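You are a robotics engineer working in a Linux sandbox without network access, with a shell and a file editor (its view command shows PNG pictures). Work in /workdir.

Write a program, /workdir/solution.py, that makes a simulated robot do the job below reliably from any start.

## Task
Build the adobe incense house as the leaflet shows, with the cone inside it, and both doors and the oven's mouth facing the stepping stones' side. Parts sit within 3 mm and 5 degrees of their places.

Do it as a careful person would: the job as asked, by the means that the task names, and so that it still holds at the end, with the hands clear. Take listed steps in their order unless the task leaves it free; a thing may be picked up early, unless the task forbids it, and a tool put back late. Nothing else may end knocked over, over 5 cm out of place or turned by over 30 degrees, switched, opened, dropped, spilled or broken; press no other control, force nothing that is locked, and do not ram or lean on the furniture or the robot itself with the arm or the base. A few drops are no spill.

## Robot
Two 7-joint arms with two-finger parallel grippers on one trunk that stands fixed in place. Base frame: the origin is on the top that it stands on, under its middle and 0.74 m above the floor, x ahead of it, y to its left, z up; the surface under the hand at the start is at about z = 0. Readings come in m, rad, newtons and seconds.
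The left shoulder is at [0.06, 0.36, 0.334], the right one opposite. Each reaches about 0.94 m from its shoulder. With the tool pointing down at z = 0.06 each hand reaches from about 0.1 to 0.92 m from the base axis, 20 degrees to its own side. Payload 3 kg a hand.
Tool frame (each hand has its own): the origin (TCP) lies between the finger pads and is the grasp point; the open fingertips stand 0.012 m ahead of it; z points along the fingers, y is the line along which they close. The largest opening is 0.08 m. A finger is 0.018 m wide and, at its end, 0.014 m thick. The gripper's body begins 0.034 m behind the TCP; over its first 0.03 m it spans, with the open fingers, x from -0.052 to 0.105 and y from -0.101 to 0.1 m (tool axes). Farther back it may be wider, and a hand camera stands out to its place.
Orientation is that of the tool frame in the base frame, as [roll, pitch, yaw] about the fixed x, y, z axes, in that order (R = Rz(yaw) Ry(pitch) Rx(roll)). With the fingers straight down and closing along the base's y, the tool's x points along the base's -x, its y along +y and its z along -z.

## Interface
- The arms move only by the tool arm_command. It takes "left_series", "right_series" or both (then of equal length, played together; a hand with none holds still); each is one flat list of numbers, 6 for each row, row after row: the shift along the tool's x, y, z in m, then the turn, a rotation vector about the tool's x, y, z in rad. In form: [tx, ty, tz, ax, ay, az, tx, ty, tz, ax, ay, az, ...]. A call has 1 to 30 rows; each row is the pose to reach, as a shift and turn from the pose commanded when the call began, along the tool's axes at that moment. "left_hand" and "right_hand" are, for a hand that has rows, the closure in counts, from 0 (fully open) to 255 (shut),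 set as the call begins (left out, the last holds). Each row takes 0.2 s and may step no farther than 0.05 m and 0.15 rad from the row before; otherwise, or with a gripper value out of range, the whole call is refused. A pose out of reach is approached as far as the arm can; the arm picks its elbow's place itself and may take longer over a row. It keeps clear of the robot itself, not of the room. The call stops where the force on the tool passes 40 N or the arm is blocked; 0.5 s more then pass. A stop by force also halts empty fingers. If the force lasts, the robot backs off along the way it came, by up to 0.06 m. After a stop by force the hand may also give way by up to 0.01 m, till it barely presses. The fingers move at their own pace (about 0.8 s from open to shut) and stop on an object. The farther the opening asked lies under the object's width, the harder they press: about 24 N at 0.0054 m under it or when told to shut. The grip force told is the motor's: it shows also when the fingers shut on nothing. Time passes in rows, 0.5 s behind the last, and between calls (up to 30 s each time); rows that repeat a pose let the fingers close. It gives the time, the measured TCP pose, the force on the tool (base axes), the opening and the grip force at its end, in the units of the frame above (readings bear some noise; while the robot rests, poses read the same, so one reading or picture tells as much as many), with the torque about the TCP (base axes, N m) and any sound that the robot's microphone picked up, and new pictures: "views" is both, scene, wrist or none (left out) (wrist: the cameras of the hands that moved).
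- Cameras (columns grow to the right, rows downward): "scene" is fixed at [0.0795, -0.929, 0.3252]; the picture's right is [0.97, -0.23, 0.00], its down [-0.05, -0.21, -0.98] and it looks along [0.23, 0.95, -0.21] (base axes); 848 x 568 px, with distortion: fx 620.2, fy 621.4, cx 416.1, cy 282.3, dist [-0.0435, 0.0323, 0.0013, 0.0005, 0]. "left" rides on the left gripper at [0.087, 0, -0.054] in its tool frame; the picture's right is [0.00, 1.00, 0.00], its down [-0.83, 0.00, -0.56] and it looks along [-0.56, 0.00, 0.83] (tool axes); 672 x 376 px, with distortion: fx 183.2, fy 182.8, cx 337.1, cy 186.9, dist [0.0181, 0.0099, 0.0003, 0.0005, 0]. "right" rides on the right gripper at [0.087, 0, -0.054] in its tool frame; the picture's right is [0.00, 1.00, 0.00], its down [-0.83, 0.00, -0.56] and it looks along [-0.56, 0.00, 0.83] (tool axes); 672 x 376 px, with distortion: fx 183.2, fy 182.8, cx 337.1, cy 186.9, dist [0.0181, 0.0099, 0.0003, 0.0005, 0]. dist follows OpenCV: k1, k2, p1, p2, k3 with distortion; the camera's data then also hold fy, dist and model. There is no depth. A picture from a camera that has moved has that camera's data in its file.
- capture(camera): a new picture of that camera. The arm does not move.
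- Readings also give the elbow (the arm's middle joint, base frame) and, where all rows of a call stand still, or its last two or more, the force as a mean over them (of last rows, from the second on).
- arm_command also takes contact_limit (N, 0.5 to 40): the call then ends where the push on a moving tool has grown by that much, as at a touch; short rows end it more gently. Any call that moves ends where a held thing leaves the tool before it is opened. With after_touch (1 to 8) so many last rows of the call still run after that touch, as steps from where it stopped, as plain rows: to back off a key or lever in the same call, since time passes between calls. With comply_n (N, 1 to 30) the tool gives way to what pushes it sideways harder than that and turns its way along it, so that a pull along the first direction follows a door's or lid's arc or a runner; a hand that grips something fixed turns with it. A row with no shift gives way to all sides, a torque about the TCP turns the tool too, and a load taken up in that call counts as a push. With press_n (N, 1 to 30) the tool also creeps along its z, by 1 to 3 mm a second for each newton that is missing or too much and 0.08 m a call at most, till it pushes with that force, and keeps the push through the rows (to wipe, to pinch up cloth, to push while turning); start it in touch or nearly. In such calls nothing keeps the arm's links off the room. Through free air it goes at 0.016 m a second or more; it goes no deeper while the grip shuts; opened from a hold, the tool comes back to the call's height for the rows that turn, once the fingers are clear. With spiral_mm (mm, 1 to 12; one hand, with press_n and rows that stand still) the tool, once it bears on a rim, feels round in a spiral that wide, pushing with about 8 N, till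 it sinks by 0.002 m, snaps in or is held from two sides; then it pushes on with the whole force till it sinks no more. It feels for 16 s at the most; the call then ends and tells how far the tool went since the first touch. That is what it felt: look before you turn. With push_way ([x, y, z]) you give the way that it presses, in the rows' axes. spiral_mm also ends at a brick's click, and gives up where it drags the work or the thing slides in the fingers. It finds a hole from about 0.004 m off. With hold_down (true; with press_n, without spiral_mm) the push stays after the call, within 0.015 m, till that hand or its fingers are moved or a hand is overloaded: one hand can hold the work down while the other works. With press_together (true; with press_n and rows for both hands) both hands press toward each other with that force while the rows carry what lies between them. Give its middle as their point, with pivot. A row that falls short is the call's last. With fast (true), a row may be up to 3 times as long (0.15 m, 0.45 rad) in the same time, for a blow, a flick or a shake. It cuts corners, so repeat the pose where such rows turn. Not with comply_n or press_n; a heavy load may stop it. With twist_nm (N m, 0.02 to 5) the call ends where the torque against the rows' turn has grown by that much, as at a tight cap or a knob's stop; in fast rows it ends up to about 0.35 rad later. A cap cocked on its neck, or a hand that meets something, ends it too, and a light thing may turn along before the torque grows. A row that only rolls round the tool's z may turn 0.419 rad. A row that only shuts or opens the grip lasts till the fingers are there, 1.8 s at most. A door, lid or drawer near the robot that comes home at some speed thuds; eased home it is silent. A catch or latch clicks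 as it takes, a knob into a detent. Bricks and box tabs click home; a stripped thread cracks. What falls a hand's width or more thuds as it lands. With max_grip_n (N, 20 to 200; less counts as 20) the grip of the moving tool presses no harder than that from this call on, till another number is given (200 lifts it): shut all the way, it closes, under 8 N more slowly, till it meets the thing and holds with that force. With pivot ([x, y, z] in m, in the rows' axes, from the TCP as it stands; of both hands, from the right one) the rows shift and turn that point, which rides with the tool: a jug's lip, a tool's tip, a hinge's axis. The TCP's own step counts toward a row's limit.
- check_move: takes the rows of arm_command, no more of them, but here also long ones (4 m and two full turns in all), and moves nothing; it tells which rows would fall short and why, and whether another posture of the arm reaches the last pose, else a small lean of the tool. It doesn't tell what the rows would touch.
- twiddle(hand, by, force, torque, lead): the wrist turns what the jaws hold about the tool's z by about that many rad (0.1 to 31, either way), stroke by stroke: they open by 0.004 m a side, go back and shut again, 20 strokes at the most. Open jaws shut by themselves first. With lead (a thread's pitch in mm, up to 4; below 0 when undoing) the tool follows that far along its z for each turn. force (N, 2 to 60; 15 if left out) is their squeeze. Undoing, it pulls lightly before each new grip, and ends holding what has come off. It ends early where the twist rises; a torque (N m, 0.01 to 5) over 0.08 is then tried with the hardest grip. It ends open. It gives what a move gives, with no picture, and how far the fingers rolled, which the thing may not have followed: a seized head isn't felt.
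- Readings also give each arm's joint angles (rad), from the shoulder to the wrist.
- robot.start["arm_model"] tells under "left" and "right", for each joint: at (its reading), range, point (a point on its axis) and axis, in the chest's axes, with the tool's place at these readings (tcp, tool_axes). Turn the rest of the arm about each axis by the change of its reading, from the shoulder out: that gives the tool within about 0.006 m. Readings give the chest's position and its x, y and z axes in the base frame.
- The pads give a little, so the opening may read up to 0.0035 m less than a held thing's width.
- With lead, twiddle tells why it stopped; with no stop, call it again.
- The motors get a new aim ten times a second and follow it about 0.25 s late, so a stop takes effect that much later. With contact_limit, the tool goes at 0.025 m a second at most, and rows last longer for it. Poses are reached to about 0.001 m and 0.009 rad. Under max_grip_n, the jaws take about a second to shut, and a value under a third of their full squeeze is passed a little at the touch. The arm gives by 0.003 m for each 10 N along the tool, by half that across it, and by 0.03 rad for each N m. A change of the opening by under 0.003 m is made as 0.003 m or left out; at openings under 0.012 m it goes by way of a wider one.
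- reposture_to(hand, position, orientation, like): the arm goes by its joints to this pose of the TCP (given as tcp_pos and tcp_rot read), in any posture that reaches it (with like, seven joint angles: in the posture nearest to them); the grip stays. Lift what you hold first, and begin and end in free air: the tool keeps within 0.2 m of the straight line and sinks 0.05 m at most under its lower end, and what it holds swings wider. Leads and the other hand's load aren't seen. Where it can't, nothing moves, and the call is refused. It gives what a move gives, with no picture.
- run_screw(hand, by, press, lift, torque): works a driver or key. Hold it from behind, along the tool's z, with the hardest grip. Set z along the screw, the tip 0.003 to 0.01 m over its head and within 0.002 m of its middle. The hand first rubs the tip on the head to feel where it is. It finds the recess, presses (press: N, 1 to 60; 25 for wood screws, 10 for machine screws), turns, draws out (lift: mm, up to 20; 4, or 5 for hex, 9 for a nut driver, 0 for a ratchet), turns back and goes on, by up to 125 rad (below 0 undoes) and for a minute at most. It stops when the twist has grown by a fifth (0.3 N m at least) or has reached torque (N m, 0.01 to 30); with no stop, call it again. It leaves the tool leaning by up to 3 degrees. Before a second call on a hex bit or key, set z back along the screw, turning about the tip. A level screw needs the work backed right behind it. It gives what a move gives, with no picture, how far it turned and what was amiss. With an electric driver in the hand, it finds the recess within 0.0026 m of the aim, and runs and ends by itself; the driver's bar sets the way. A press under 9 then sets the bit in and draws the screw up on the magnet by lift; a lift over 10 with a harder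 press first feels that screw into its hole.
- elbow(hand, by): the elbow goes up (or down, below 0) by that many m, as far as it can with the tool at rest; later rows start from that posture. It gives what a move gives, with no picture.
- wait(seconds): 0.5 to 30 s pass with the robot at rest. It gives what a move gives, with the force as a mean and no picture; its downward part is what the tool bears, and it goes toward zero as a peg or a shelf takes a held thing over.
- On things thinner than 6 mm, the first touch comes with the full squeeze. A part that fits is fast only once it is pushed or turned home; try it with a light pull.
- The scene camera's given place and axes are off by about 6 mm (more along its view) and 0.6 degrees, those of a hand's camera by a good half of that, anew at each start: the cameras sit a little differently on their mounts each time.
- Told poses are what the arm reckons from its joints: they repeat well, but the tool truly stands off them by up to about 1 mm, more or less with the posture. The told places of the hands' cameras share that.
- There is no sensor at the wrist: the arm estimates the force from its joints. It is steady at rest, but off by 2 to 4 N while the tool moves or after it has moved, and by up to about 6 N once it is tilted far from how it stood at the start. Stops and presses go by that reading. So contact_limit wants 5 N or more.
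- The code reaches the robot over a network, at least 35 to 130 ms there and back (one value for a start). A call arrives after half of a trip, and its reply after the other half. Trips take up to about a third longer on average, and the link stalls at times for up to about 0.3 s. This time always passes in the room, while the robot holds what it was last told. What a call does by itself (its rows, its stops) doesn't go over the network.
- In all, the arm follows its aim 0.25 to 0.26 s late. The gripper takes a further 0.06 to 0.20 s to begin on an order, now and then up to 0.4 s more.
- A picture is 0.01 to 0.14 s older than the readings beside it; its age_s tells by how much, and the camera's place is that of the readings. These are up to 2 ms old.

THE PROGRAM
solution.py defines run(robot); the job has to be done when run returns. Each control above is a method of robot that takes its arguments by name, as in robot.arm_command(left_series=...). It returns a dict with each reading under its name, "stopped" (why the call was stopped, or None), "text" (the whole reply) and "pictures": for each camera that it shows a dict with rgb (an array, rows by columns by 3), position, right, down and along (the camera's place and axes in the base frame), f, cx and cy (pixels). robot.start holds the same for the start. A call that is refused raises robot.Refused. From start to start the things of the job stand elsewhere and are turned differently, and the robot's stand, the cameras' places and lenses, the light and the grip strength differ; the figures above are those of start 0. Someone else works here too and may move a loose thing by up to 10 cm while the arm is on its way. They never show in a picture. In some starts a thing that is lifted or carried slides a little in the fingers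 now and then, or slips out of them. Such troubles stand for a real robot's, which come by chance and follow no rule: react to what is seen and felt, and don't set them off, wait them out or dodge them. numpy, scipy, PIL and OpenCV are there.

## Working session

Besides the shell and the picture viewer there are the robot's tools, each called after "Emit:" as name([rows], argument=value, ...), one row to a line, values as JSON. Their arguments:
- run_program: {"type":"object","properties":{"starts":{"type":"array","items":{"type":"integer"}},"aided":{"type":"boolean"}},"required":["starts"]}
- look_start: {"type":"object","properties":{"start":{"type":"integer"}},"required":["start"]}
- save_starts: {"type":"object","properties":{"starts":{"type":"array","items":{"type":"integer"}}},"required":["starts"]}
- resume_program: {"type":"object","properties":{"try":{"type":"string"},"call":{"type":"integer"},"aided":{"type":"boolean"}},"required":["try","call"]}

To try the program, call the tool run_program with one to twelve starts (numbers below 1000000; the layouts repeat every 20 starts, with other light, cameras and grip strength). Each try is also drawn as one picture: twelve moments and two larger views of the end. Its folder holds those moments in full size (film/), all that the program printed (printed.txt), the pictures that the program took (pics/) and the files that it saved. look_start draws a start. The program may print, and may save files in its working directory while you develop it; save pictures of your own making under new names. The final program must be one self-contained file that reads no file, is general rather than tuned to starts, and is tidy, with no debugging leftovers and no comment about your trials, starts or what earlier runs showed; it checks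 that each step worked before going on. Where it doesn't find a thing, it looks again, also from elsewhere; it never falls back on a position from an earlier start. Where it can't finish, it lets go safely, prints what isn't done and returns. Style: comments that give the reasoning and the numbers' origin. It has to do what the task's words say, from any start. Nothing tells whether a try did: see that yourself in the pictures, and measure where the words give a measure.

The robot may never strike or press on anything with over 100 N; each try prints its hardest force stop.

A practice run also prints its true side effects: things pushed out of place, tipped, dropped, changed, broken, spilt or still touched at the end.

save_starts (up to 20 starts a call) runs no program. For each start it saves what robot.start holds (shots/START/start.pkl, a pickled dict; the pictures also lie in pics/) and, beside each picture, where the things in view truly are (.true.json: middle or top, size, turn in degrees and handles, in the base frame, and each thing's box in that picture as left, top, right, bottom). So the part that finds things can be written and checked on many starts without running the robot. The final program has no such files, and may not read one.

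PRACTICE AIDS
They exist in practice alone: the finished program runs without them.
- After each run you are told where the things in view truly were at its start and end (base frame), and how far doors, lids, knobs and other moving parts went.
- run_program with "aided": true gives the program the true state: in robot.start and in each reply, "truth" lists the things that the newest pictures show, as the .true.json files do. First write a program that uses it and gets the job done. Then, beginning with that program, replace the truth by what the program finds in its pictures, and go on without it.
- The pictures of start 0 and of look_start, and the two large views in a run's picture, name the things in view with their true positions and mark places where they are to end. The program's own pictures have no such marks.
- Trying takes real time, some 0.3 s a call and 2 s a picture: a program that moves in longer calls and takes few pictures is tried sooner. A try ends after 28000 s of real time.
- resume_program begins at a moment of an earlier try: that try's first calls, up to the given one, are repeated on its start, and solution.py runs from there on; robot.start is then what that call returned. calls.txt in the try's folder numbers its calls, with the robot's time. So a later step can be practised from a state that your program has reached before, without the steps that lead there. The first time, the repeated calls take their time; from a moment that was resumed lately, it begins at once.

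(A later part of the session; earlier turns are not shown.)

View /tmp/m.png

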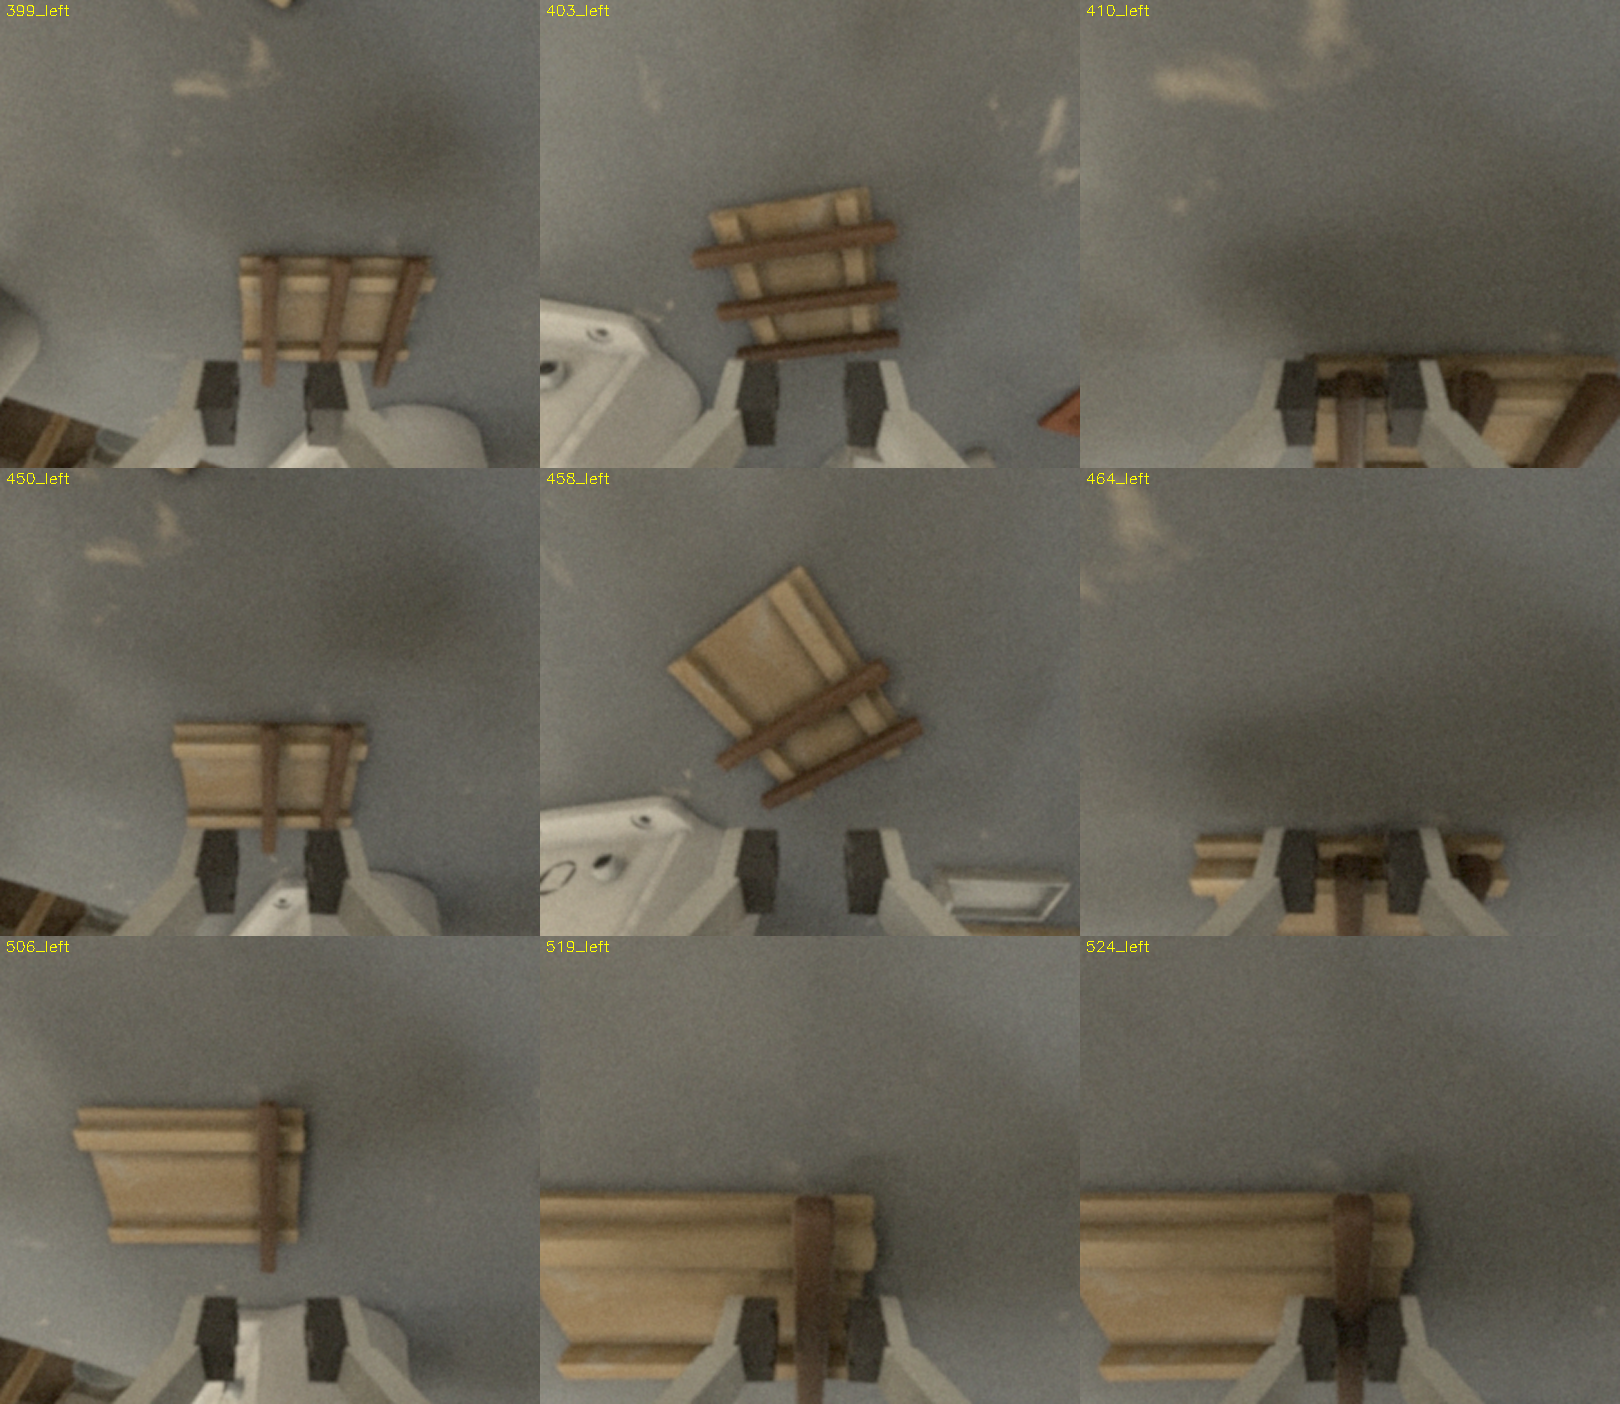

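```bash
cd /workdir; cat src/e_find.py; cat dev/hook.py | head -80; cat dev/rl.py
```

```text
# ----------------------------------------------------------------------------
# Finding things
# ----------------------------------------------------------------------------

# A patch is there if this share of it has its colour: the doors are thin teal frames.
PATCH_SHARE = {"teal": 0.04, "soot": 0.15}


class Overview:
    """A view redrawn without distortion, so that a level plane maps to it by a homography."""

    def __init__(self, view):
        self.view = view
        self.lens = np.array([[view.focal[0], 0, view.middle[0]], [0, view.focal[1], view.middle[1]], [0, 0, 1]])
        self.size = view.rgb.shape[1::-1]
        self.tones = cv2.undistort(view.tones, self.lens, view.distortion)
        self.filled = cv2.undistort(np.ones(view.rgb.shape[:2], np.float32), self.lens, view.distortion) > 0.99
        self.covers = {}

    def cover(self, things):
        """A picture of the height at which each sight line meets one of these things."""
        view, (width, height) = self.view, self.size
        pixels = np.mgrid[:height // 4, :width // 4][::-1].reshape(2, -1).T * 4 + 1.5
        rays = unit(np.c_[(pixels - view.middle) / view.focal, np.ones(len(pixels))]) @ view.camera[:3, :3].T
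        depth = np.full(len(rays), np.inf)
        for thing in things + BODY + hand_things(view.tool, view.opening):
            key = id(thing.shape), thing.at.tobytes()
            if key not in self.covers:
                self.covers[key] = cast([thing], view.eye, rays)[0].astype(np.float32)
            depth = np.minimum(depth, self.covers[key])
        heights = np.where(np.isfinite(depth), view.eye[2] + rays[:, 2] * np.minimum(depth, 9), -1)
        heights = ndimage.maximum_filter(np.where(rays[:, 2] < -0.1, heights, 1).reshape(height // 4, width // 4), 3)
        return np.where(self.filled, cv2.resize(heights, self.size, interpolation=cv2.INTER_NEAREST), 1).astype(np.float32)

    def level(self, image, xs, ys, z, outside):
        """What the image shows at the cells of a level grid."""
        grid = np.array([[xs[1] - xs[0], 0, xs[0]], [0, ys[1] - ys[0], ys[0]], [0, 0, z], [0, 0, 1]])
        homography = self.lens @ inverse(self.view.camera)[:3] @ grid
        return cv2.warpPerspective(image, homography, (len(xs), len(ys)), None,
                                   cv2.INTER_LINEAR | cv2.WARP_INVERSE_MAP, borderValue=outside)


def level_weights(overviews, covers, xs, ys, z):
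    """How much each view counts at the cells of a level grid: the nearer the more, and nothing where it is blocked."""
    weights = []
    for overview, cover in zip(overviews, covers):
        eye, along = overview.view.eye, overview.view.camera[:3, 2]
        dx, dy, dz = np.float32(xs - eye[0])[None], np.float32(ys - eye[1])[:, None], z - eye[2]
        clear = (overview.level(cover, xs, ys, z, 1) < z) & (dx * along[0] + dy * along[1] + dz * along[2] > 0.01)
        weights.append(clear * 0.3 ** 2 / np.maximum(dx ** 2 + dy ** 2 + dz ** 2, 0.15 ** 2))
    return np.float32(weights)


def level_scores(overviews, weights, maps, xs, ys, z):
    """How well each cell suits the inside of a thing whose colour the maps show, and the air beside it.

    A point inside a thing has its colour from every side; a point just beside it has
    another colour from at least one side."""
    shares = np.array([overview.level(image, xs, ys, z, 0) for overview, image in zip(overviews, maps)])
    inside = (shares * weights).sum(0) / (weights.sum(0) + 0.15 * np.sqrt(len(overviews)))
    return np.float32([inside, np.where(weights.any(0), 1 - np.where(weights > 0, shares, 1).min(0), 0.7)])


def section(things, z, half, cell):
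    """The colours of some things where a level plane cuts them, on a square grid of cells."""
    axis = np.arange(-half, half + 1) * cell
    points = np.stack(np.broadcast_arrays(axis[None], axis[:, None], z), -1)
    colours = np.full(points.shape[:2], "", "U8")
    for thing in things:
        own = apply(inverse(thing.at), points)
        for piece in thing.shape.pieces:
            near = ((own >= piece.points.min(0)) & (own <= piece.points.max(0))).all(-1)
            near[near] = (own[near] @ piece.planes[:, :3].T + piece.planes[:, 3]).max(1) < 0
            colours[near] = piece.colour
    return colours


def propose(overviews, things, others, area, turns, count=3):
    """The likeliest places (score, pose) in an area (x0, x1, y0, y1) for a rigid group of things.

    Four level sections through the group are scored at every place and turn."""
    points = np.vstack([thing.points for thing in things])
    radius = np.linalg.norm(points[:, :2], axis=1).max()
    cell = 3 * MM if radius < 80 * MM else 5 * MM
    half = int((radius + 10 * MM) / cell) + 1
    xs, ys = (np.arange(low - half * cell, high + half * cell, cell) for low, high in (area[:2], area[2:]))
    covers = [overview.cover(others) for overview in overviews]
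    size = [fft.next_fast_len(len(axis), True) for axis in (ys, xs)]
    maps, layers = {}, []
    for z in points[:, 2].min() + np.ptp(points[:, 2]) * np.array([0.18, 0.3, 0.65, 0.95]):
        weights = level_weights(overviews, covers, xs, ys, z)
        # The section is cut three times finer than the grid, so that thin things keep their weight.
        colours = section(things, z, 3 * half + 1, cell / 3)
        for colour in sorted(set(np.unique(colours)) & set(COLOURS)):
            if colour not in maps:
                maps[colour] = [np.float32(membership(colour, overview.tones)) for overview in overviews]
            scores = level_scores(overviews, weights, maps[colour], xs, ys, z)
            away = ndimage.distance_transform_edt(colours != colour) * cell / 3
            masks = [cv2.blur(np.float32(mask), (3, 3)) for mask in (away == 0, (away > 2 * MM) & (away < 9 * MM))]
            share = (away == 0).sum() / np.isin(colours, list(COLOURS)).sum()
            layers.append((min(1, 0.15 + share), fft.rfft2(scores, size), masks))
    best = np.zeros((len(ys) - 2 * half, len(xs) - 2 * half))
    best_turn = np.zeros_like(best)
    for turn in turns:
        matrix = cv2.getRotationMatrix2D((3 * half + 1.0,) * 2, -turn / DEG, 1)
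        total = 0
        for weight, spectra, masks in layers:
            kernels = np.array([cv2.warpAffine(mask, matrix, mask.shape)[1::3, 1::3] for mask in masks])
            kernels /= kernels.sum((1, 2), keepdims=True) + 1e-6
            means = fft.irfft2(spectra * fft.rfft2(kernels, size).conj(), size)
            total = total + weight * np.log(means[:, :best.shape[0], :best.shape[1]].prod(0) + 0.1)
        total = np.exp(total / sum(layer[0] for layer in layers)) - 0.1
        best_turn[total > best] = turn
        best = np.maximum(best, total)
    found = []
    for _ in range(count):
        row, column = np.unravel_index(best.argmax(), best.shape)
        found.append((best[row, column], flat_pose(xs[column + half], ys[row + half], best_turn[row, column])))
        cv2.circle(best, (int(column), int(row)), min(half, int(50 * MM / cell)), 0, -1)
    return found


def colour_match(views, things, others):
    """For each colour of the things: how many pixels should show it, and the share that do."""
    tally = {}
    for view in views:
        pixels = view.project(np.vstack([thing.points for thing in things]))
        low, high = np.maximum(pixels.min(0), 1), np.minimum(pixels.max(0), np.array(view.rgb.shape[1::-1]) - 2)
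        if (high - low).min() < 2:
            continue
        step = max(1.0, np.sqrt(np.prod(high - low) / 2500))
        pixels = np.mgrid[low[0]:high[0]:step, low[1]:high[1]:step].reshape(2, -1).T
        _, index, colours = cast(things + others + BODY + hand_things(view.tool, view.opening), view.eye, view.rays(pixels))
        own = (index >= 0) & (index < len(things))
        for colour in set(colours[own]) & set(COLOURS):
            shares = membership(colour, sample(view.tones, pixels[own & (colours == colour)]))
            tally[colour] = tally.get(colour, 0) + np.array([len(shares), shares.sum()]) * step ** 2
    return {colour: (area, matched / area) for colour, (area, matched) in tally.items()}


def nearest_views(views, things, others, count):
    """The views that show the most of the things' outlines."""
    centre = np.mean([thing.centre for thing in things], axis=0)
    views = [view for view in views if view.inside(view.project(centre), -60)]
    shown = [sum(len(visible_outline(view, thing, others, 6)[0]) for thing in things) for view in views]
    return [views[number] for number in np.argsort(shown)[::-1][:count] if shown[number] > 2]


def settle(views, things, others, slack=5 * MM, reaches=(6, 4, 2.5, 2)):
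    """Fit a group that rests on something level; gives the share of its outline that is borne out."""
    freedom = Freedom(things, flat_pose(*things[0].centre[:2]), (slack, slack, 0.6 * MM), (0, 0, 8 * DEG))
    if views:
        fit(views, [freedom], others, reaches)
    return freedom.support if views and freedom.seen >= 12 else 0.0


def refit(views, things, others, frame, shifts, turns):
    """Fit a group that most likely is where it was; gives its freedom.

    A wide search may snap onto a neighbouring edge, so it counts only where it is borne out as well as a narrow one."""
    freedoms = [Freedom([thing.moved(thing.at) for thing in things], frame, shifts, turns) for _ in range(2)]
    fit(views, freedoms[:1], others)
    fit(views, freedoms[1:], others, (2.5, 2, 2))
    best = max(freedoms, key=lambda freedom: freedom.support)
    for thing, fitted in zip(things, best.things):
        thing.at = fitted.at
    return best


def locate(overviews, things, others, area, turns, sketch=None, count=5):
    """The group at its best-supported place in the area, and that support.

    The true place has at least 70 % of its outline on edges; look-alikes stay well under that."""
    views = [overview.view for overview in overviews]
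    best = None, 0.0
    proposals = propose(overviews, sketch or things, others, area, turns, count)
    for score, at in proposals:
        if score < max(0.2, 0.65 * proposals[0][0]) or best[1] > 0.75:
            break
        trial = [thing.moved(at @ thing.at) for thing in things]
        support = settle(nearest_views(views, trial, others, 5), trial, others)
        if support > best[1]:
            best = trial, support
    return best


def patch_evidence(views, thing, others):
    """A door's teal or the mouth's black counts for a pose where it shows, and against it where it is missing."""
    return sum(area * (share - PATCH_SHARE[colour])
               for colour, (area, share) in colour_match(views, [thing], others).items() if colour in PATCH_SHARE)


def edge_evidence(views, thing, others):
    """Each point of the outline counts for a pose if it lies on an edge, and otherwise against it; rims count most."""
    total = 0.0
    for view in views:
        outline = visible_outline(view, thing, others, 1.5)
        if len(outline[0]):
            total += (measure_edges(view, thing, outline, 1.5)[2] - 0.4) @ np.where(outline[4], 1, 0.4)
    return total


def has_patch(thing):
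    return any(piece.colour in PATCH_SHARE for piece in thing.shape.pieces)


def heading_margin(views, thing, others, ways):
    """Turn the thing to the best of so many headings that look alike; gives the lead of that one."""
    turns = np.arange(ways) * 2 * np.pi / ways
    evidence = patch_evidence if has_patch(thing) else edge_evidence
    scores = np.array([evidence(views, thing.moved(thing.at @ flat_pose(0, 0, turn)), others) for turn in turns])
    best = scores.argmax()
    thing.at = thing.at @ flat_pose(0, 0, turns[best])
    return scores[best] - scores[np.abs(wrap(turns - turns[best])) > 45 * DEG].max()


def borne_out(views, thing, others):
    """How many points of the thing's outline the views show, and the share of them that lie on an edge."""
    freedom = Freedom([thing.moved(thing.at)], thing.at, (0, 0, 0), (0, 0, 0))
    fit(views, [freedom], others, (2.5,))
    return freedom.seen, freedom.support


CELL = 3 * MM
QUARTER_TURNS = Rotation.create_group("O")


def colour_maps(overviews, part):
    colours = {piece.colour for piece in part.shape.pieces}
    return [np.float32(np.max([membership(colour, overview.tones) for colour in colours], 0)) for overview in overviews]


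def colour_spots(overviews, part, others):
    """Up to three places where a lost part's colours show with nothing known to account for them, likeliest first."""
    xs, ys = np.arange(-0.05, 0.7, CELL), np.arange(-0.65, 0.65, CELL)
    covers, maps = [overview.cover(others) for overview in overviews], colour_maps(overviews, part)
    # It may lie on the table or on one of the bases. Few parts roll farther than 0.2 m.
    scores = np.max([level_scores(overviews, level_weights(overviews, covers, xs, ys, z), maps, xs, ys, z)[0]
                     for z in (6 * MM, 20 * MM)], 0)
    scores = cv2.GaussianBlur(scores, (0, 0), 1.5) / (1 + (np.hypot(xs - part.centre[0], ys[:, None] - part.centre[1]) / 0.25) ** 2)
    for _ in range(3):
        row, column = np.unravel_index(scores.argmax(), scores.shape)
        if scores[row, column] > 0.25:
            print(f"     spot {part.name} {scores[row, column]:.2f} {xs[column]:.3f} {ys[row]:.3f}")  # DEV
            yield np.array([xs[column], ys[row], 0])
        cv2.circle(scores, (int(column), int(row)), int(60 * MM / CELL), 0, -1)


def colour_volumes(overviews, part, others, point):
    """For a box of cells round a point: the level scores for a part's colours, the heights above what is
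    known to be there, and the box's first corner."""
    xs, ys, zs = point[0] + np.arange(-50, 51) * CELL, point[1] + np.arange(-50, 51) * CELL, np.arange(-1, 45) * CELL
    covers, maps = [overview.cover(others) for overview in overviews], colour_maps(overviews, part)
    # These views are so near that a single one would count as proof.
    inside, beside = np.transpose([level_scores(overviews, level_weights(overviews, covers, xs, ys, z) / 4, maps, xs, ys, z)
                                   for z in zs], (1, 3, 2, 0))
    inside[..., 0], beside[..., 0] = -1, 0.7
    ground = top_heights(others, np.stack(np.broadcast_arrays(xs[:, None], ys, 0), -1).reshape(-1, 3))
    return inside, beside, zs - ground.reshape(len(xs), len(ys), 1), np.array([xs[0], ys[0], zs[0]])


def rough_poses(part, inside, beside, heights, corner, level):
    """The three likeliest poses of a part, either lying level on one of its six sides or anyhow.

    A crowd of random poses climbs toward those in which the part's inside has its colour and the air beside it has not."""
    random, shape = np.random.default_rng(0), part.shape
    shell = shape.scatter(2 * MM, 8 * MM)
    outward = unit(np.transpose([shape.distance(shell + axis * MM) - shape.distance(shell - axis * MM) for axis in (X, Y, Z)]))
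    probes = shape.bulk - shape.centre, shell - shape.centre

    def score(centres, turns):
        body, air = (((turns.as_matrix() @ own.T + (centres - corner)[..., None]) / CELL).transpose(1, 0, 2) for own in probes)
        coloured, clear, height = (ndimage.map_coordinates(volume, cells, order=1, mode="nearest")
                                   for volume, cells in ((inside, body), (beside, air), (heights, body)))
        # Views from above tell nothing of the air over and under a part, and leave its height open;
        # but it most likely lies on something that is known.
        sideways = (1.05 - (turns.as_matrix()[:, 2] @ outward.T) ** 2) ** 2
        floating = np.clip(height.min(1) / (12 * MM), 0.1, 1)
        return np.maximum(coloured.mean(1), 0) ** 1.5 * np.average(clear, 1, sideways) * (1 - 0.4 * floating)

    cells = np.indices(inside.shape).reshape(3, -1).T * CELL
    chances = np.maximum(inside, 0).ravel() ** 4 * np.exp(-np.linalg.norm(cells - (0.15, 0.15, 0), axis=1) / 0.05)
    centres = corner + random.choice(cells, 2400, p=chances / chances.sum())
    axes = Z if level else np.ones(3)
    turns = Rotation.from_rotvec(random.normal(0, 4, centres.shape) * axes) * QUARTER_TURNS[random.integers(24, size=len(centres))]
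    scores = score(centres, turns)
    for step in np.geomspace(1, 0.05, 70):
        trial = centres + random.normal(0, step * shape.radius / 5, centres.shape)
        trial_turns = Rotation.from_rotvec(random.normal(0, step * 0.4, centres.shape) * axes) * turns
        scores = np.c_[scores, score(trial, trial_turns)]
        better, kept = scores.argmax(1)[:, None] > 0, np.argsort(-scores.max(1))[:int(len(scores) * 0.965)]
        centres, scores = np.where(better, trial, centres)[kept], scores.max(1)[kept]
        turns = Rotation.from_quat(np.where(better, trial_turns.as_quat(), turns.as_quat())[kept])
    found = []
    for centre, turn, own_score in zip(centres, turns.as_rotvec(), scores):
        trial = part.moved(pose(centre, turn) @ pose(-shape.centre))
        if own_score > max(0.5 * scores[0], 0.12) and all(overlap(trial, other) < 0.7 for other in found):
            found.append(trial)
            print(f"       rough {level} {own_score:.2f}", show(pose(centre, turn))) if len(found) < 4 and os.environ.get("V") else 0  # DEV
    return found[:3]


def look_alikes(thing):
    """The thing, turned about its middle in each way that leaves the box round it much the same."""
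    size, middle, found = thing.shape.high - thing.shape.low, pose(thing.shape.centre), {}
    for turn in QUARTER_TURNS:
        axes = turn.as_matrix().round() + 0.0
        if np.abs(np.abs(axes) @ size - size).max() < 14 * MM:
            key = axes[:, 2] if thing.name in ROUND + ("oven",) else np.abs(axes[:, 0]) if thing.name == "beam" else axes
            found.setdefault(key.tobytes(), thing.moved(thing.at @ middle @ pose(turn=turn.as_rotvec()) @ inverse(middle)))
    return list(found.values())


def toppled(wall, others):
    """How a wall may lie that has keeled over where it last stood: leaning on something, flat, or hanging over an edge."""
    bases = [other for other in others if other.name not in HOLDS]
    for lean, shift in itertools.product((50, 70, 90, 108, -50, -70, -90, -108), (-8, 0, 8)):
        trial = wall.moved(flat_pose(*wall.at[:2, 3], yaw_of(wall.at)) @ pose(Y * shift * MM, X * lean * DEG))
        yield wall.moved(lifted(trial.at, np.max(top_heights(bases, trial.points) - trial.points[:, 2])))


def lying_at(part, point, others):
    """The part standing, or lying on its side, on whatever is at a point."""
    for tilt, turn in itertools.product((0, 90), range(0, 180, 30)):
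        trial = part.moved(flat_pose(*point[:2], turn * DEG) @ pose(turn=X * tilt * DEG) @ pose(-part.shape.centre))
        yield part.moved(lifted(trial.at, top_heights(others, point[None])[0] - trial.points[:, 2].min()))


def recognise(overviews, part, others, point):
    """The evidence for a part's best pose near a point, any way up, that pose's support, and the part in that pose."""
    views = [overview.view for overview in overviews]

    def judged(trial, reaches):
        fit(views, [freedom := Freedom([trial], pose(trial.centre), [5 * MM] * 3, [10 * DEG] * 3)], others, reaches)
        if any(overlap(trial, other) > 0.6 for other in others):
            return 0, 0, trial
        # Where nothing tells one end from the other, upright is likeliest. The oven's mouth is left for later.
        evidence = edge_evidence(views, trial, others) + 8 * trial.at[2, 2]
        if has_patch(trial) and trial.name != "oven":
            evidence += patch_evidence(views, trial, others) / 4
        return evidence, freedom.support, trial

    volumes = colour_volumes(overviews, part, others, point)
    trials = rough_poses(part, *volumes, True) + rough_poses(part, *volumes, False) if volumes[0].max() > 0.4 else []
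    if np.linalg.norm((part.centre - point)[:2]) < 0.15:
        trials.append(part.moved(part.at))
        # In a heap of walls the colours do not tell where one ends.
        if "wall" in part.name and tilt_of(part.at) < 30 * DEG:
            trials += toppled(part, others)
    results = [judged(trial, (8, 5, 3, 2)) for trial in trials] or [(0, 0, None)]
    if max(result[1] for result in results) < 0.8 and volumes[0].max() > 0.4:
        # On a base of much the same colour, only the outline tells.
        results += [judged(trial, (8, 5, 3, 2)) for trial in lying_at(part, point, others)]
    for _ in range(2):
        best = max(results, key=lambda result: result[0])
        if best[1] > 0.35:
            results += [judged(trial, (6, 4, 2.5, 2)) for trial in look_alikes(best[2])]
            print("     alikes", part.name, *[f"{e:.0f}/{s:.2f}/{tilt_of(t.at) / DEG:.0f}" for e, s, t in sorted(results, key=lambda result: -result[0])[:8]])  # DEV
        if max(result[0] for result in results) < best[0] + 20:
            break
    return max(results, key=lambda result: result[0])


# ---------------- development only
import os, pickle, time, traceback, builtins, re
np.set_printoptions(precision=1, suppress=True, linewidth=200, floatmode="fixed", sign=" ")
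RECORDS = []
def show(a):
    a = np.asarray(a)
    v = np.r_[a[:3, 3] * 1000, Rotation.from_matrix(a[:3, :3]).as_rotvec() / DEG] if a.ndim == 2 else np.r_[a[:3] * 1000, a[3:] / DEG]
    return "[" + " ".join(f"{x:.1f}" for x in v) + "]"
def show_check(hand, rows, reply):
    t = reply[hand + " hand would fall short"]; m = re.search(r"\(row (\d+): ([^;]*); ([^;]*)", t)
    print("   check:", hand, f"{m.group(1)}/{len(rows)}", show(rows[int(m.group(1)) - 1]), m.group(2), m.group(3)) if m else print("   check:", t)
def record(tag, view, world, freedoms):
    print("    ", tag, f"#{view.number}" if view is not None else "", *[f"| {f.things[0].name} {f.seen:.0f} {f.support:.2f} {show(f.total)}" for f in freedoms])
    if view is not None:
        RECORDS.append((tag, view.number, [(i.name, i.at.copy(), None if i.base is None else i.base.name) for i in world.items if i.found], [[i.name for i in f.things] for f in freedoms]))
LOG = []
def print(*a):
    LOG.append(" ".join(str(x) for x in a))
VIEWS = []
_view_init = View.__init__
def _init(self, reply, hand, mount):
    _view_init(self, reply, hand, mount)
    self.number = len(VIEWS)
    r = dict(reply); p = dict(r["pictures"][hand]); p["rgb"] = cv2.imencode(".png", p["rgb"])[1]; r["pictures"] = {hand: p}
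    VIEWS.append((hand, r))
View.__init__ = _init
_Builder_init = Builder.__init__
def _binit(self, robot):
    _Builder_init(self, robot); globals()["B"] = self
Builder.__init__ = _binit
CALLS = []
class Spy:
    def __init__(self, robot): self._r = robot
    def __getattr__(self, name):
        f = getattr(self._r, name)
        if name in ("start", "Refused"): return f
        def g(**k):
            r = f(**k); CALLS.append((name, len(LOG), k, {a: b for a, b in r.items() if a != "pictures"}))
            if r.get("stopped") or any("sound" in a or "heard" in a for a in r): print("      call", len(CALLS), name, r.get("stopped"), [(a, r[a]) for a in r if "sound" in a or "heard" in a])
            return r
        return g
_run = run
def run(robot):
    t0 = time.time()
    try:
        _run(Spy(robot))
    except Exception:
        print("CRASH " + traceback.format_exc())
    finally:
        pickle.dump((VIEWS, RECORDS, {a.hand: (a.mount.told, a.mount.error) for a in B.arms}), open("rec.pkl", "wb"))
        pickle.dump(CALLS, open("calls.pkl", "wb"))
        open("log.txt", "w").write("\n".join(LOG) + "\n")
        builtins.print("real", round(time.time() - t0), "cpu", round(time.process_time()), "seated", len(B.world.seated), "troubles", [l[15:] for l in LOG if l.startswith("Looking again")][:6], [l[:80] for l in LOG if l.startswith(("Not done", "CRASH"))])
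exec(open('/workdir/dev/dl.py').read())
exec(open('/workdir/dev/hook.py').read().split('def record')[0])
class Rec:
    def __init__(s,d):
        s.VIEWS,s.R,M=pickle.load(open(glob.glob(f'/workdir/runs/{d}*/rec.pkl')[0],'rb')); s.M={}
        for h,(a,b) in M.items():
            m=Mount.__new__(Mount); m.told,m.error=a,b; s.M[h]=m
    def view(s,n):
        h,r=s.VIEWS[n]; r=dict(r); p=dict(r['pictures'][h]); p['rgb']=cv2.imdecode(p['rgb'],1); r['pictures']={h:p}
        v=View(r,h,s.M[h]); v.reply=r; v.number=n; return v
    def things(s,k): return [make(n,at.copy()) for n,at,b in s.R[k][2]]
    def find(s,tag): return [k for k,r in enumerate(s.R) if tag in r[0]]
    def pic(s,k,scale=2,crop=None,only=None):
        T=s.things(k); names=only or sum(s.R[k][3],[])
        return draw(s.view(s.R[k][1]),[t for t in T if t.name in names],[t for t in T if t.name not in names],scale,crop)
```

```bash
cd /workdir; cat dev/dl.py; cat dev/ed.py; cat dev/off.py; cat build.py; ls runs | awk -F_ '{print $1}' | uniq -c | tr '\n' ' '; ls runs/*/rec.pkl | wc -l; cat dev/t70.py
```

```text
import os,glob,pickle,sys,json,time
for f in sorted(glob.glob('/workdir/src/*.py')): exec(compile(open(f).read(),f,'exec'))
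np.set_printoptions(precision=1,suppress=True,linewidth=200,floatmode="fixed",sign=" ")
def vec(T): return np.r_[T[:3,3]*1000,Rotation.from_matrix(T[:3,:3]).as_rotvec()/DEG]
def draw(view,things,others=(),scale=2,crop=None,gain=1.2,edges=True):
    im=cv2.resize(np.clip(view.rgb[...,::-1]*float(gain),0,255).astype('uint8'),None,fx=scale,fy=scale,interpolation=cv2.INTER_CUBIC)
    allp=[]
    for t in things:
        o=visible_outline(view,t,[u for u in list(things)+list(others) if u is not t])
        if not len(o[0]): continue
        px=view.project(apply(t.at,o[0])); n,tg,w=measure_edges(view,t,o,2); allp.append(px)
        for p,q,ww in zip(px,tg,w):
            ok=ww>0 and np.linalg.norm(p-q)<1.3
            cv2.circle(im,tuple(int(round(v*16)) for v in (p+0.5)*scale-0.5),10 if scale<3 else 16,(0,255,0) if ok else (255,0,255),-1,cv2.LINE_AA,4)
    if crop:
        c=np.vstack(allp) if allp else np.array([[336,188.]]); c=(c.min(0)+c.max(0))/2*scale
        im=cv2.getRectSubPix(im,crop,tuple(np.round(c)+0.5))
    return im
def sheet(ims,n,name='/workdir/pics/a.png'):
    ims=list(ims)+[np.zeros_like(ims[0])]*(-len(ims)%n)
    cv2.imwrite(name,np.vstack([np.hstack(ims[k:k+n]) for k in range(0,len(ims),n)]))
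def truth_of(L):
    T={}
    for l in L:
        for t in l[2].get('truth',[]): T[(t['name'],tuple(t['centre']))]=t
    return list(T.values())
MS=np.r_[[5*MM]*3,[0.5*DEG]*3]; SS=np.r_[[0.3*MM]*3,[0.05*DEG]*3]
def calibrate_log(L,M=None,verbose=False):
    t=[t for t in truth_of(L) if 'plinth' in t['name']][0]
    M={h:Mount([r for _,hh,r in L if hh==h and h in r['pictures']][0],h) for h in SIDE}; out={}
    for h in SIDE:
        V=[View(r,hh,M[hh]) for tag,hh,r in L if tag in('calib','clay yard plinth') and hh==h and hh in r['pictures']]
        P=Thing('plinth',PLINTH,flat_pose(*t['centre'][:2],t['yaw']*DEG))
        fr=Freedom([P],P.at,(0.01,0.01,0.0007),(0.15*DEG,0.15*DEG,0.1)); fit(V,[fr],reaches=(16,12,8,6,4,3,2,2),mount_spread=MS)
        out[h]=(V,P,fr)
        if verbose: print(h,vec(M[h].error),fr.total*([1000]*3+[57.3]*3),fr.seen,round(fr.support,2))
    return M,out
def ortho(v,T,o,ex,ey,ur,vr,res,grid=5,gain=1.3):
    us=np.arange(ur[0],ur[1],res); vs=np.arange(vr[1],vr[0],-res)
    u,w=np.meshgrid(us,vs); P=np.array(o)+u[...,None]*np.array(ex)+w[...,None]*np.array(ey)
    uv=v.project(apply(T,P*MM)).astype('f'); im=cv2.remap(np.ascontiguousarray(v.rgb[...,::-1]),uv[...,0],uv[...,1],cv2.INTER_CUBIC)
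    im=np.clip(im*gain,0,255).astype('uint8'); ov=im.copy()
    for g in np.arange(np.ceil(ur[0]/grid),ur[1]/grid)*grid:
        x=int(round((g-ur[0])/res)); cv2.line(ov,(x,0),(x,im.shape[0]),(255,255,0) if g%10==0 else (128,128,128),1)
    for g in np.arange(np.ceil(vr[0]/grid),vr[1]/grid)*grid:
        y=int(round((vr[1]-g)/res)); cv2.line(ov,(0,y),(im.shape[1],y),(255,255,0) if g%10==0 else (128,128,128),1)
    im=cv2.addWeighted(im,0.75,ov,0.25,0)
    for g in np.arange(np.ceil(ur[0]/10),ur[1]/10)*10: cv2.putText(im,f'{g:.0f}',(int((g-ur[0])/res)+1,10),0,0.35,(0,255,255))
    for g in np.arange(np.ceil(vr[0]/10),vr[1]/10)*10: cv2.putText(im,f'{g:.0f}',(0,int((vr[1]-g)/res)-1),0,0.35,(0,255,255))
    return im
def tpose(t,z=0): return flat_pose(*t['centre'][:2],t['yaw']*DEG,z)
X_,Y_,Z_=np.eye(3)
def load(f,tags=None,calibrated=True):
    C=pickle.load(open('/workdir/dev/cache.pkl','rb')); L=pickle.load(open(f,'rb'))
    M={h:Mount([r for _,hh,r in L if hh==h and h in r['pictures']][0],h) for h in SIDE}
    if calibrated:
        for h in M: M[h].error=C[f][0][h]
    V=[]
    for tag,h,r in L:
        if h in r['pictures'] and (tags is None or tag in tags):
            v=View(r,h,M[h]); v.tag=tag; V.append(v)
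    return V,C[f][1]
LOGS=sorted(glob.glob('runs/00[789]_*/log.pkl'))
KIND={'clay yard plinth':('plinth',0,0),'door wall':('door wall',9,0),'plain wall':('plain wall',9,0),'short wall':('short wall',9,0),'roof beam':('beam',14,0),'flat roof':('roof',0,0),'upper room':('room',0,0),
'chimney pot':('chimney',0,0),'incense holder':('holder',0,0),'incense cone':('cone',0,0),'dome oven':('oven',0,0),'clay cactus':('cactus',0,0),'slotted drying block':('rack',0,0),'ribbed drying board':('board',0,90),
'extruder barrel':('barrel',0,0),'adobe house leaflet':('leaflet',0,90),'extruder leaflet':('leaflet',0,90)}
def scene(T):
    S=[]
    for t in T:
        if t['name'] in KIND:
            k,z,a=KIND[t['name']]; at=tpose(t,z*MM)@flat_pose(0,0,a*DEG)
            S.append(make(k,at@flat_pose(-0.0965,0) if k=='leaflet' else at))
    return S
PLINTH=SHAPES['plinth']
def sub(f,a,b,n=1):
    f='/workdir/src/'+{'a':'a_head','b':'b_solids','c':'c_shapes','d':'d_view','e':'e_find','f':'f_arm','g':'g_plan','h':'h_world','i':'i_job'}[f]+'.py'
    s=open(f).read(); assert s.count(a)>=1,(f,a); assert n==0 or s.count(a)==n,(f,a,s.count(a)); open(f,'w').write(s.replace(a,b))
# offline world helpers
exec(open('/workdir/dev/dl.py').read())
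exec(open('/workdir/dev/hook.py').read().split('def record')[0])
exec(open('/workdir/dev/plan_dry.py').read())
import collections
class R:
    class Refused(Exception): pass
    def check_move(s,**k): return {}
LAY=pickle.load(open('/workdir/dev/layouts.pkl','rb'))
def setup(st):
    r=R(); r.start=pickle.load(open(f'/workdir/shots/{st}/start.pkl','rb')); arms=[Arm(r,h) for h in SIDE]
    for a in arms:
        t=tool_at(a.home); a.reply=dict(a.reply); a.reply[a.hand+'_tcp_pos']=t[:3,3]; a.reply[a.hand+'_tcp_rot']=Rotation.from_matrix(t[:3,:3]).as_euler('xyz')
    return arms,dry(r,LAY[st],arms,True)
def P6(v): return pose(np.array(v[:3])*MM,np.array(v[3:])*DEG)
import glob,sys
src=''.join(open(f).read() for f in sorted(glob.glob('/workdir/src/*.py')))
if 'final' in sys.argv:
    src=''.join(l for l in src.splitlines(True) if not l.rstrip().endswith('# DEV'))
else:
    src+=open('/workdir/dev/hook.py').read()
    for f in sys.argv[1:]: src+=open(f).read()
compile(src,'solution.py','exec'); open('/workdir/solution.py','w').write(src); print(len(src.splitlines()),'lines')
      1 002       1 003       1 004       1 005       1 006       4 007       3 008      12 009       1 010       2 011       6 012       1 013       1 014       6 015       1 016       1 017       1 018       1 019       6 020       6 021       6 022       8 023       1 024       8 025       8 026       8 027      12 028       8 029 80
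import pickle,sys,glob,re,numpy as np
NAME={'flat roof':('flat roof',(-36,14)),'upper room':('upper room',(-54,14)),'chimney pot':('chimney pot',(-9,18))}
for f in sorted(sum((glob.glob(f'/workdir/runs/{g}/calls.pkl') for g in sys.argv[2:]),[])):
    C=pickle.load(open(f,'rb')); L=open(f.replace('calls.pkl','log.txt')).read().split('\n'); out=[]
    for i,l in enumerate(L):
        m=re.match(r'     seated #\d+ \| (roof|room|chimney) \S+ \S+ \[(\S+) (\S+)',l)
        if not m: continue
        c=[c for c in C if c[0]=='capture' and c[1]<=i][-1]; T={t['name']:t for t in c[3]['truth']}
        s=next((x for x in L[i:i+30] if x.startswith('   seated ')),None)
        if s is None or 'clay yard plinth' not in T: continue
        n=s[10:].split(':')[0]; P=T['clay yard plinth']; a=np.radians(P['yaw']); R=np.array([[np.cos(a),np.sin(a)],[-np.sin(a),np.cos(a)]])
        def off(n): return R@(np.array(T[n]['centre'][:2])-P['centre'][:2])*1000-NAME[n][1]
        if n not in T or 'flat roof' not in T: continue
        pl=[x for x in L[:i] if x.startswith('  plan')][-1]; hd=float(pl.split('[')[2].split()[3])
        mz=[x for x in L[:i] if x.startswith('     measure r') or x.startswith('     measure c')][-1].split('[')[1].split()[2]
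        lo=[x for x in L[:i] if x.startswith('   lowered')][-1].split(':')[1].split()[0]
        e=s.split('[')[1].split()[:2]
        out.append(f"{m.group(1)[:4]} h{(hd-P['yaw']+180)%360-180:.0f} z{mz} l{lo} s({m.group(2)},{m.group(3)}) e({e[0]},{e[1]}) T({off(n)[0]:.1f},{off(n)[1]:.1f})"+(f" R({off('flat roof')[0]:.1f},{off('flat roof')[1]:.1f})" if n!='flat roof' else ''))
    out=[o for o in out if o[:4] in sys.argv[1]]
    print(f.split('/')[-2][9:],*out[:int(7 if len(sys.argv)==3 and '*' not in sys.argv[2] else 2)],sep=' | ')
```

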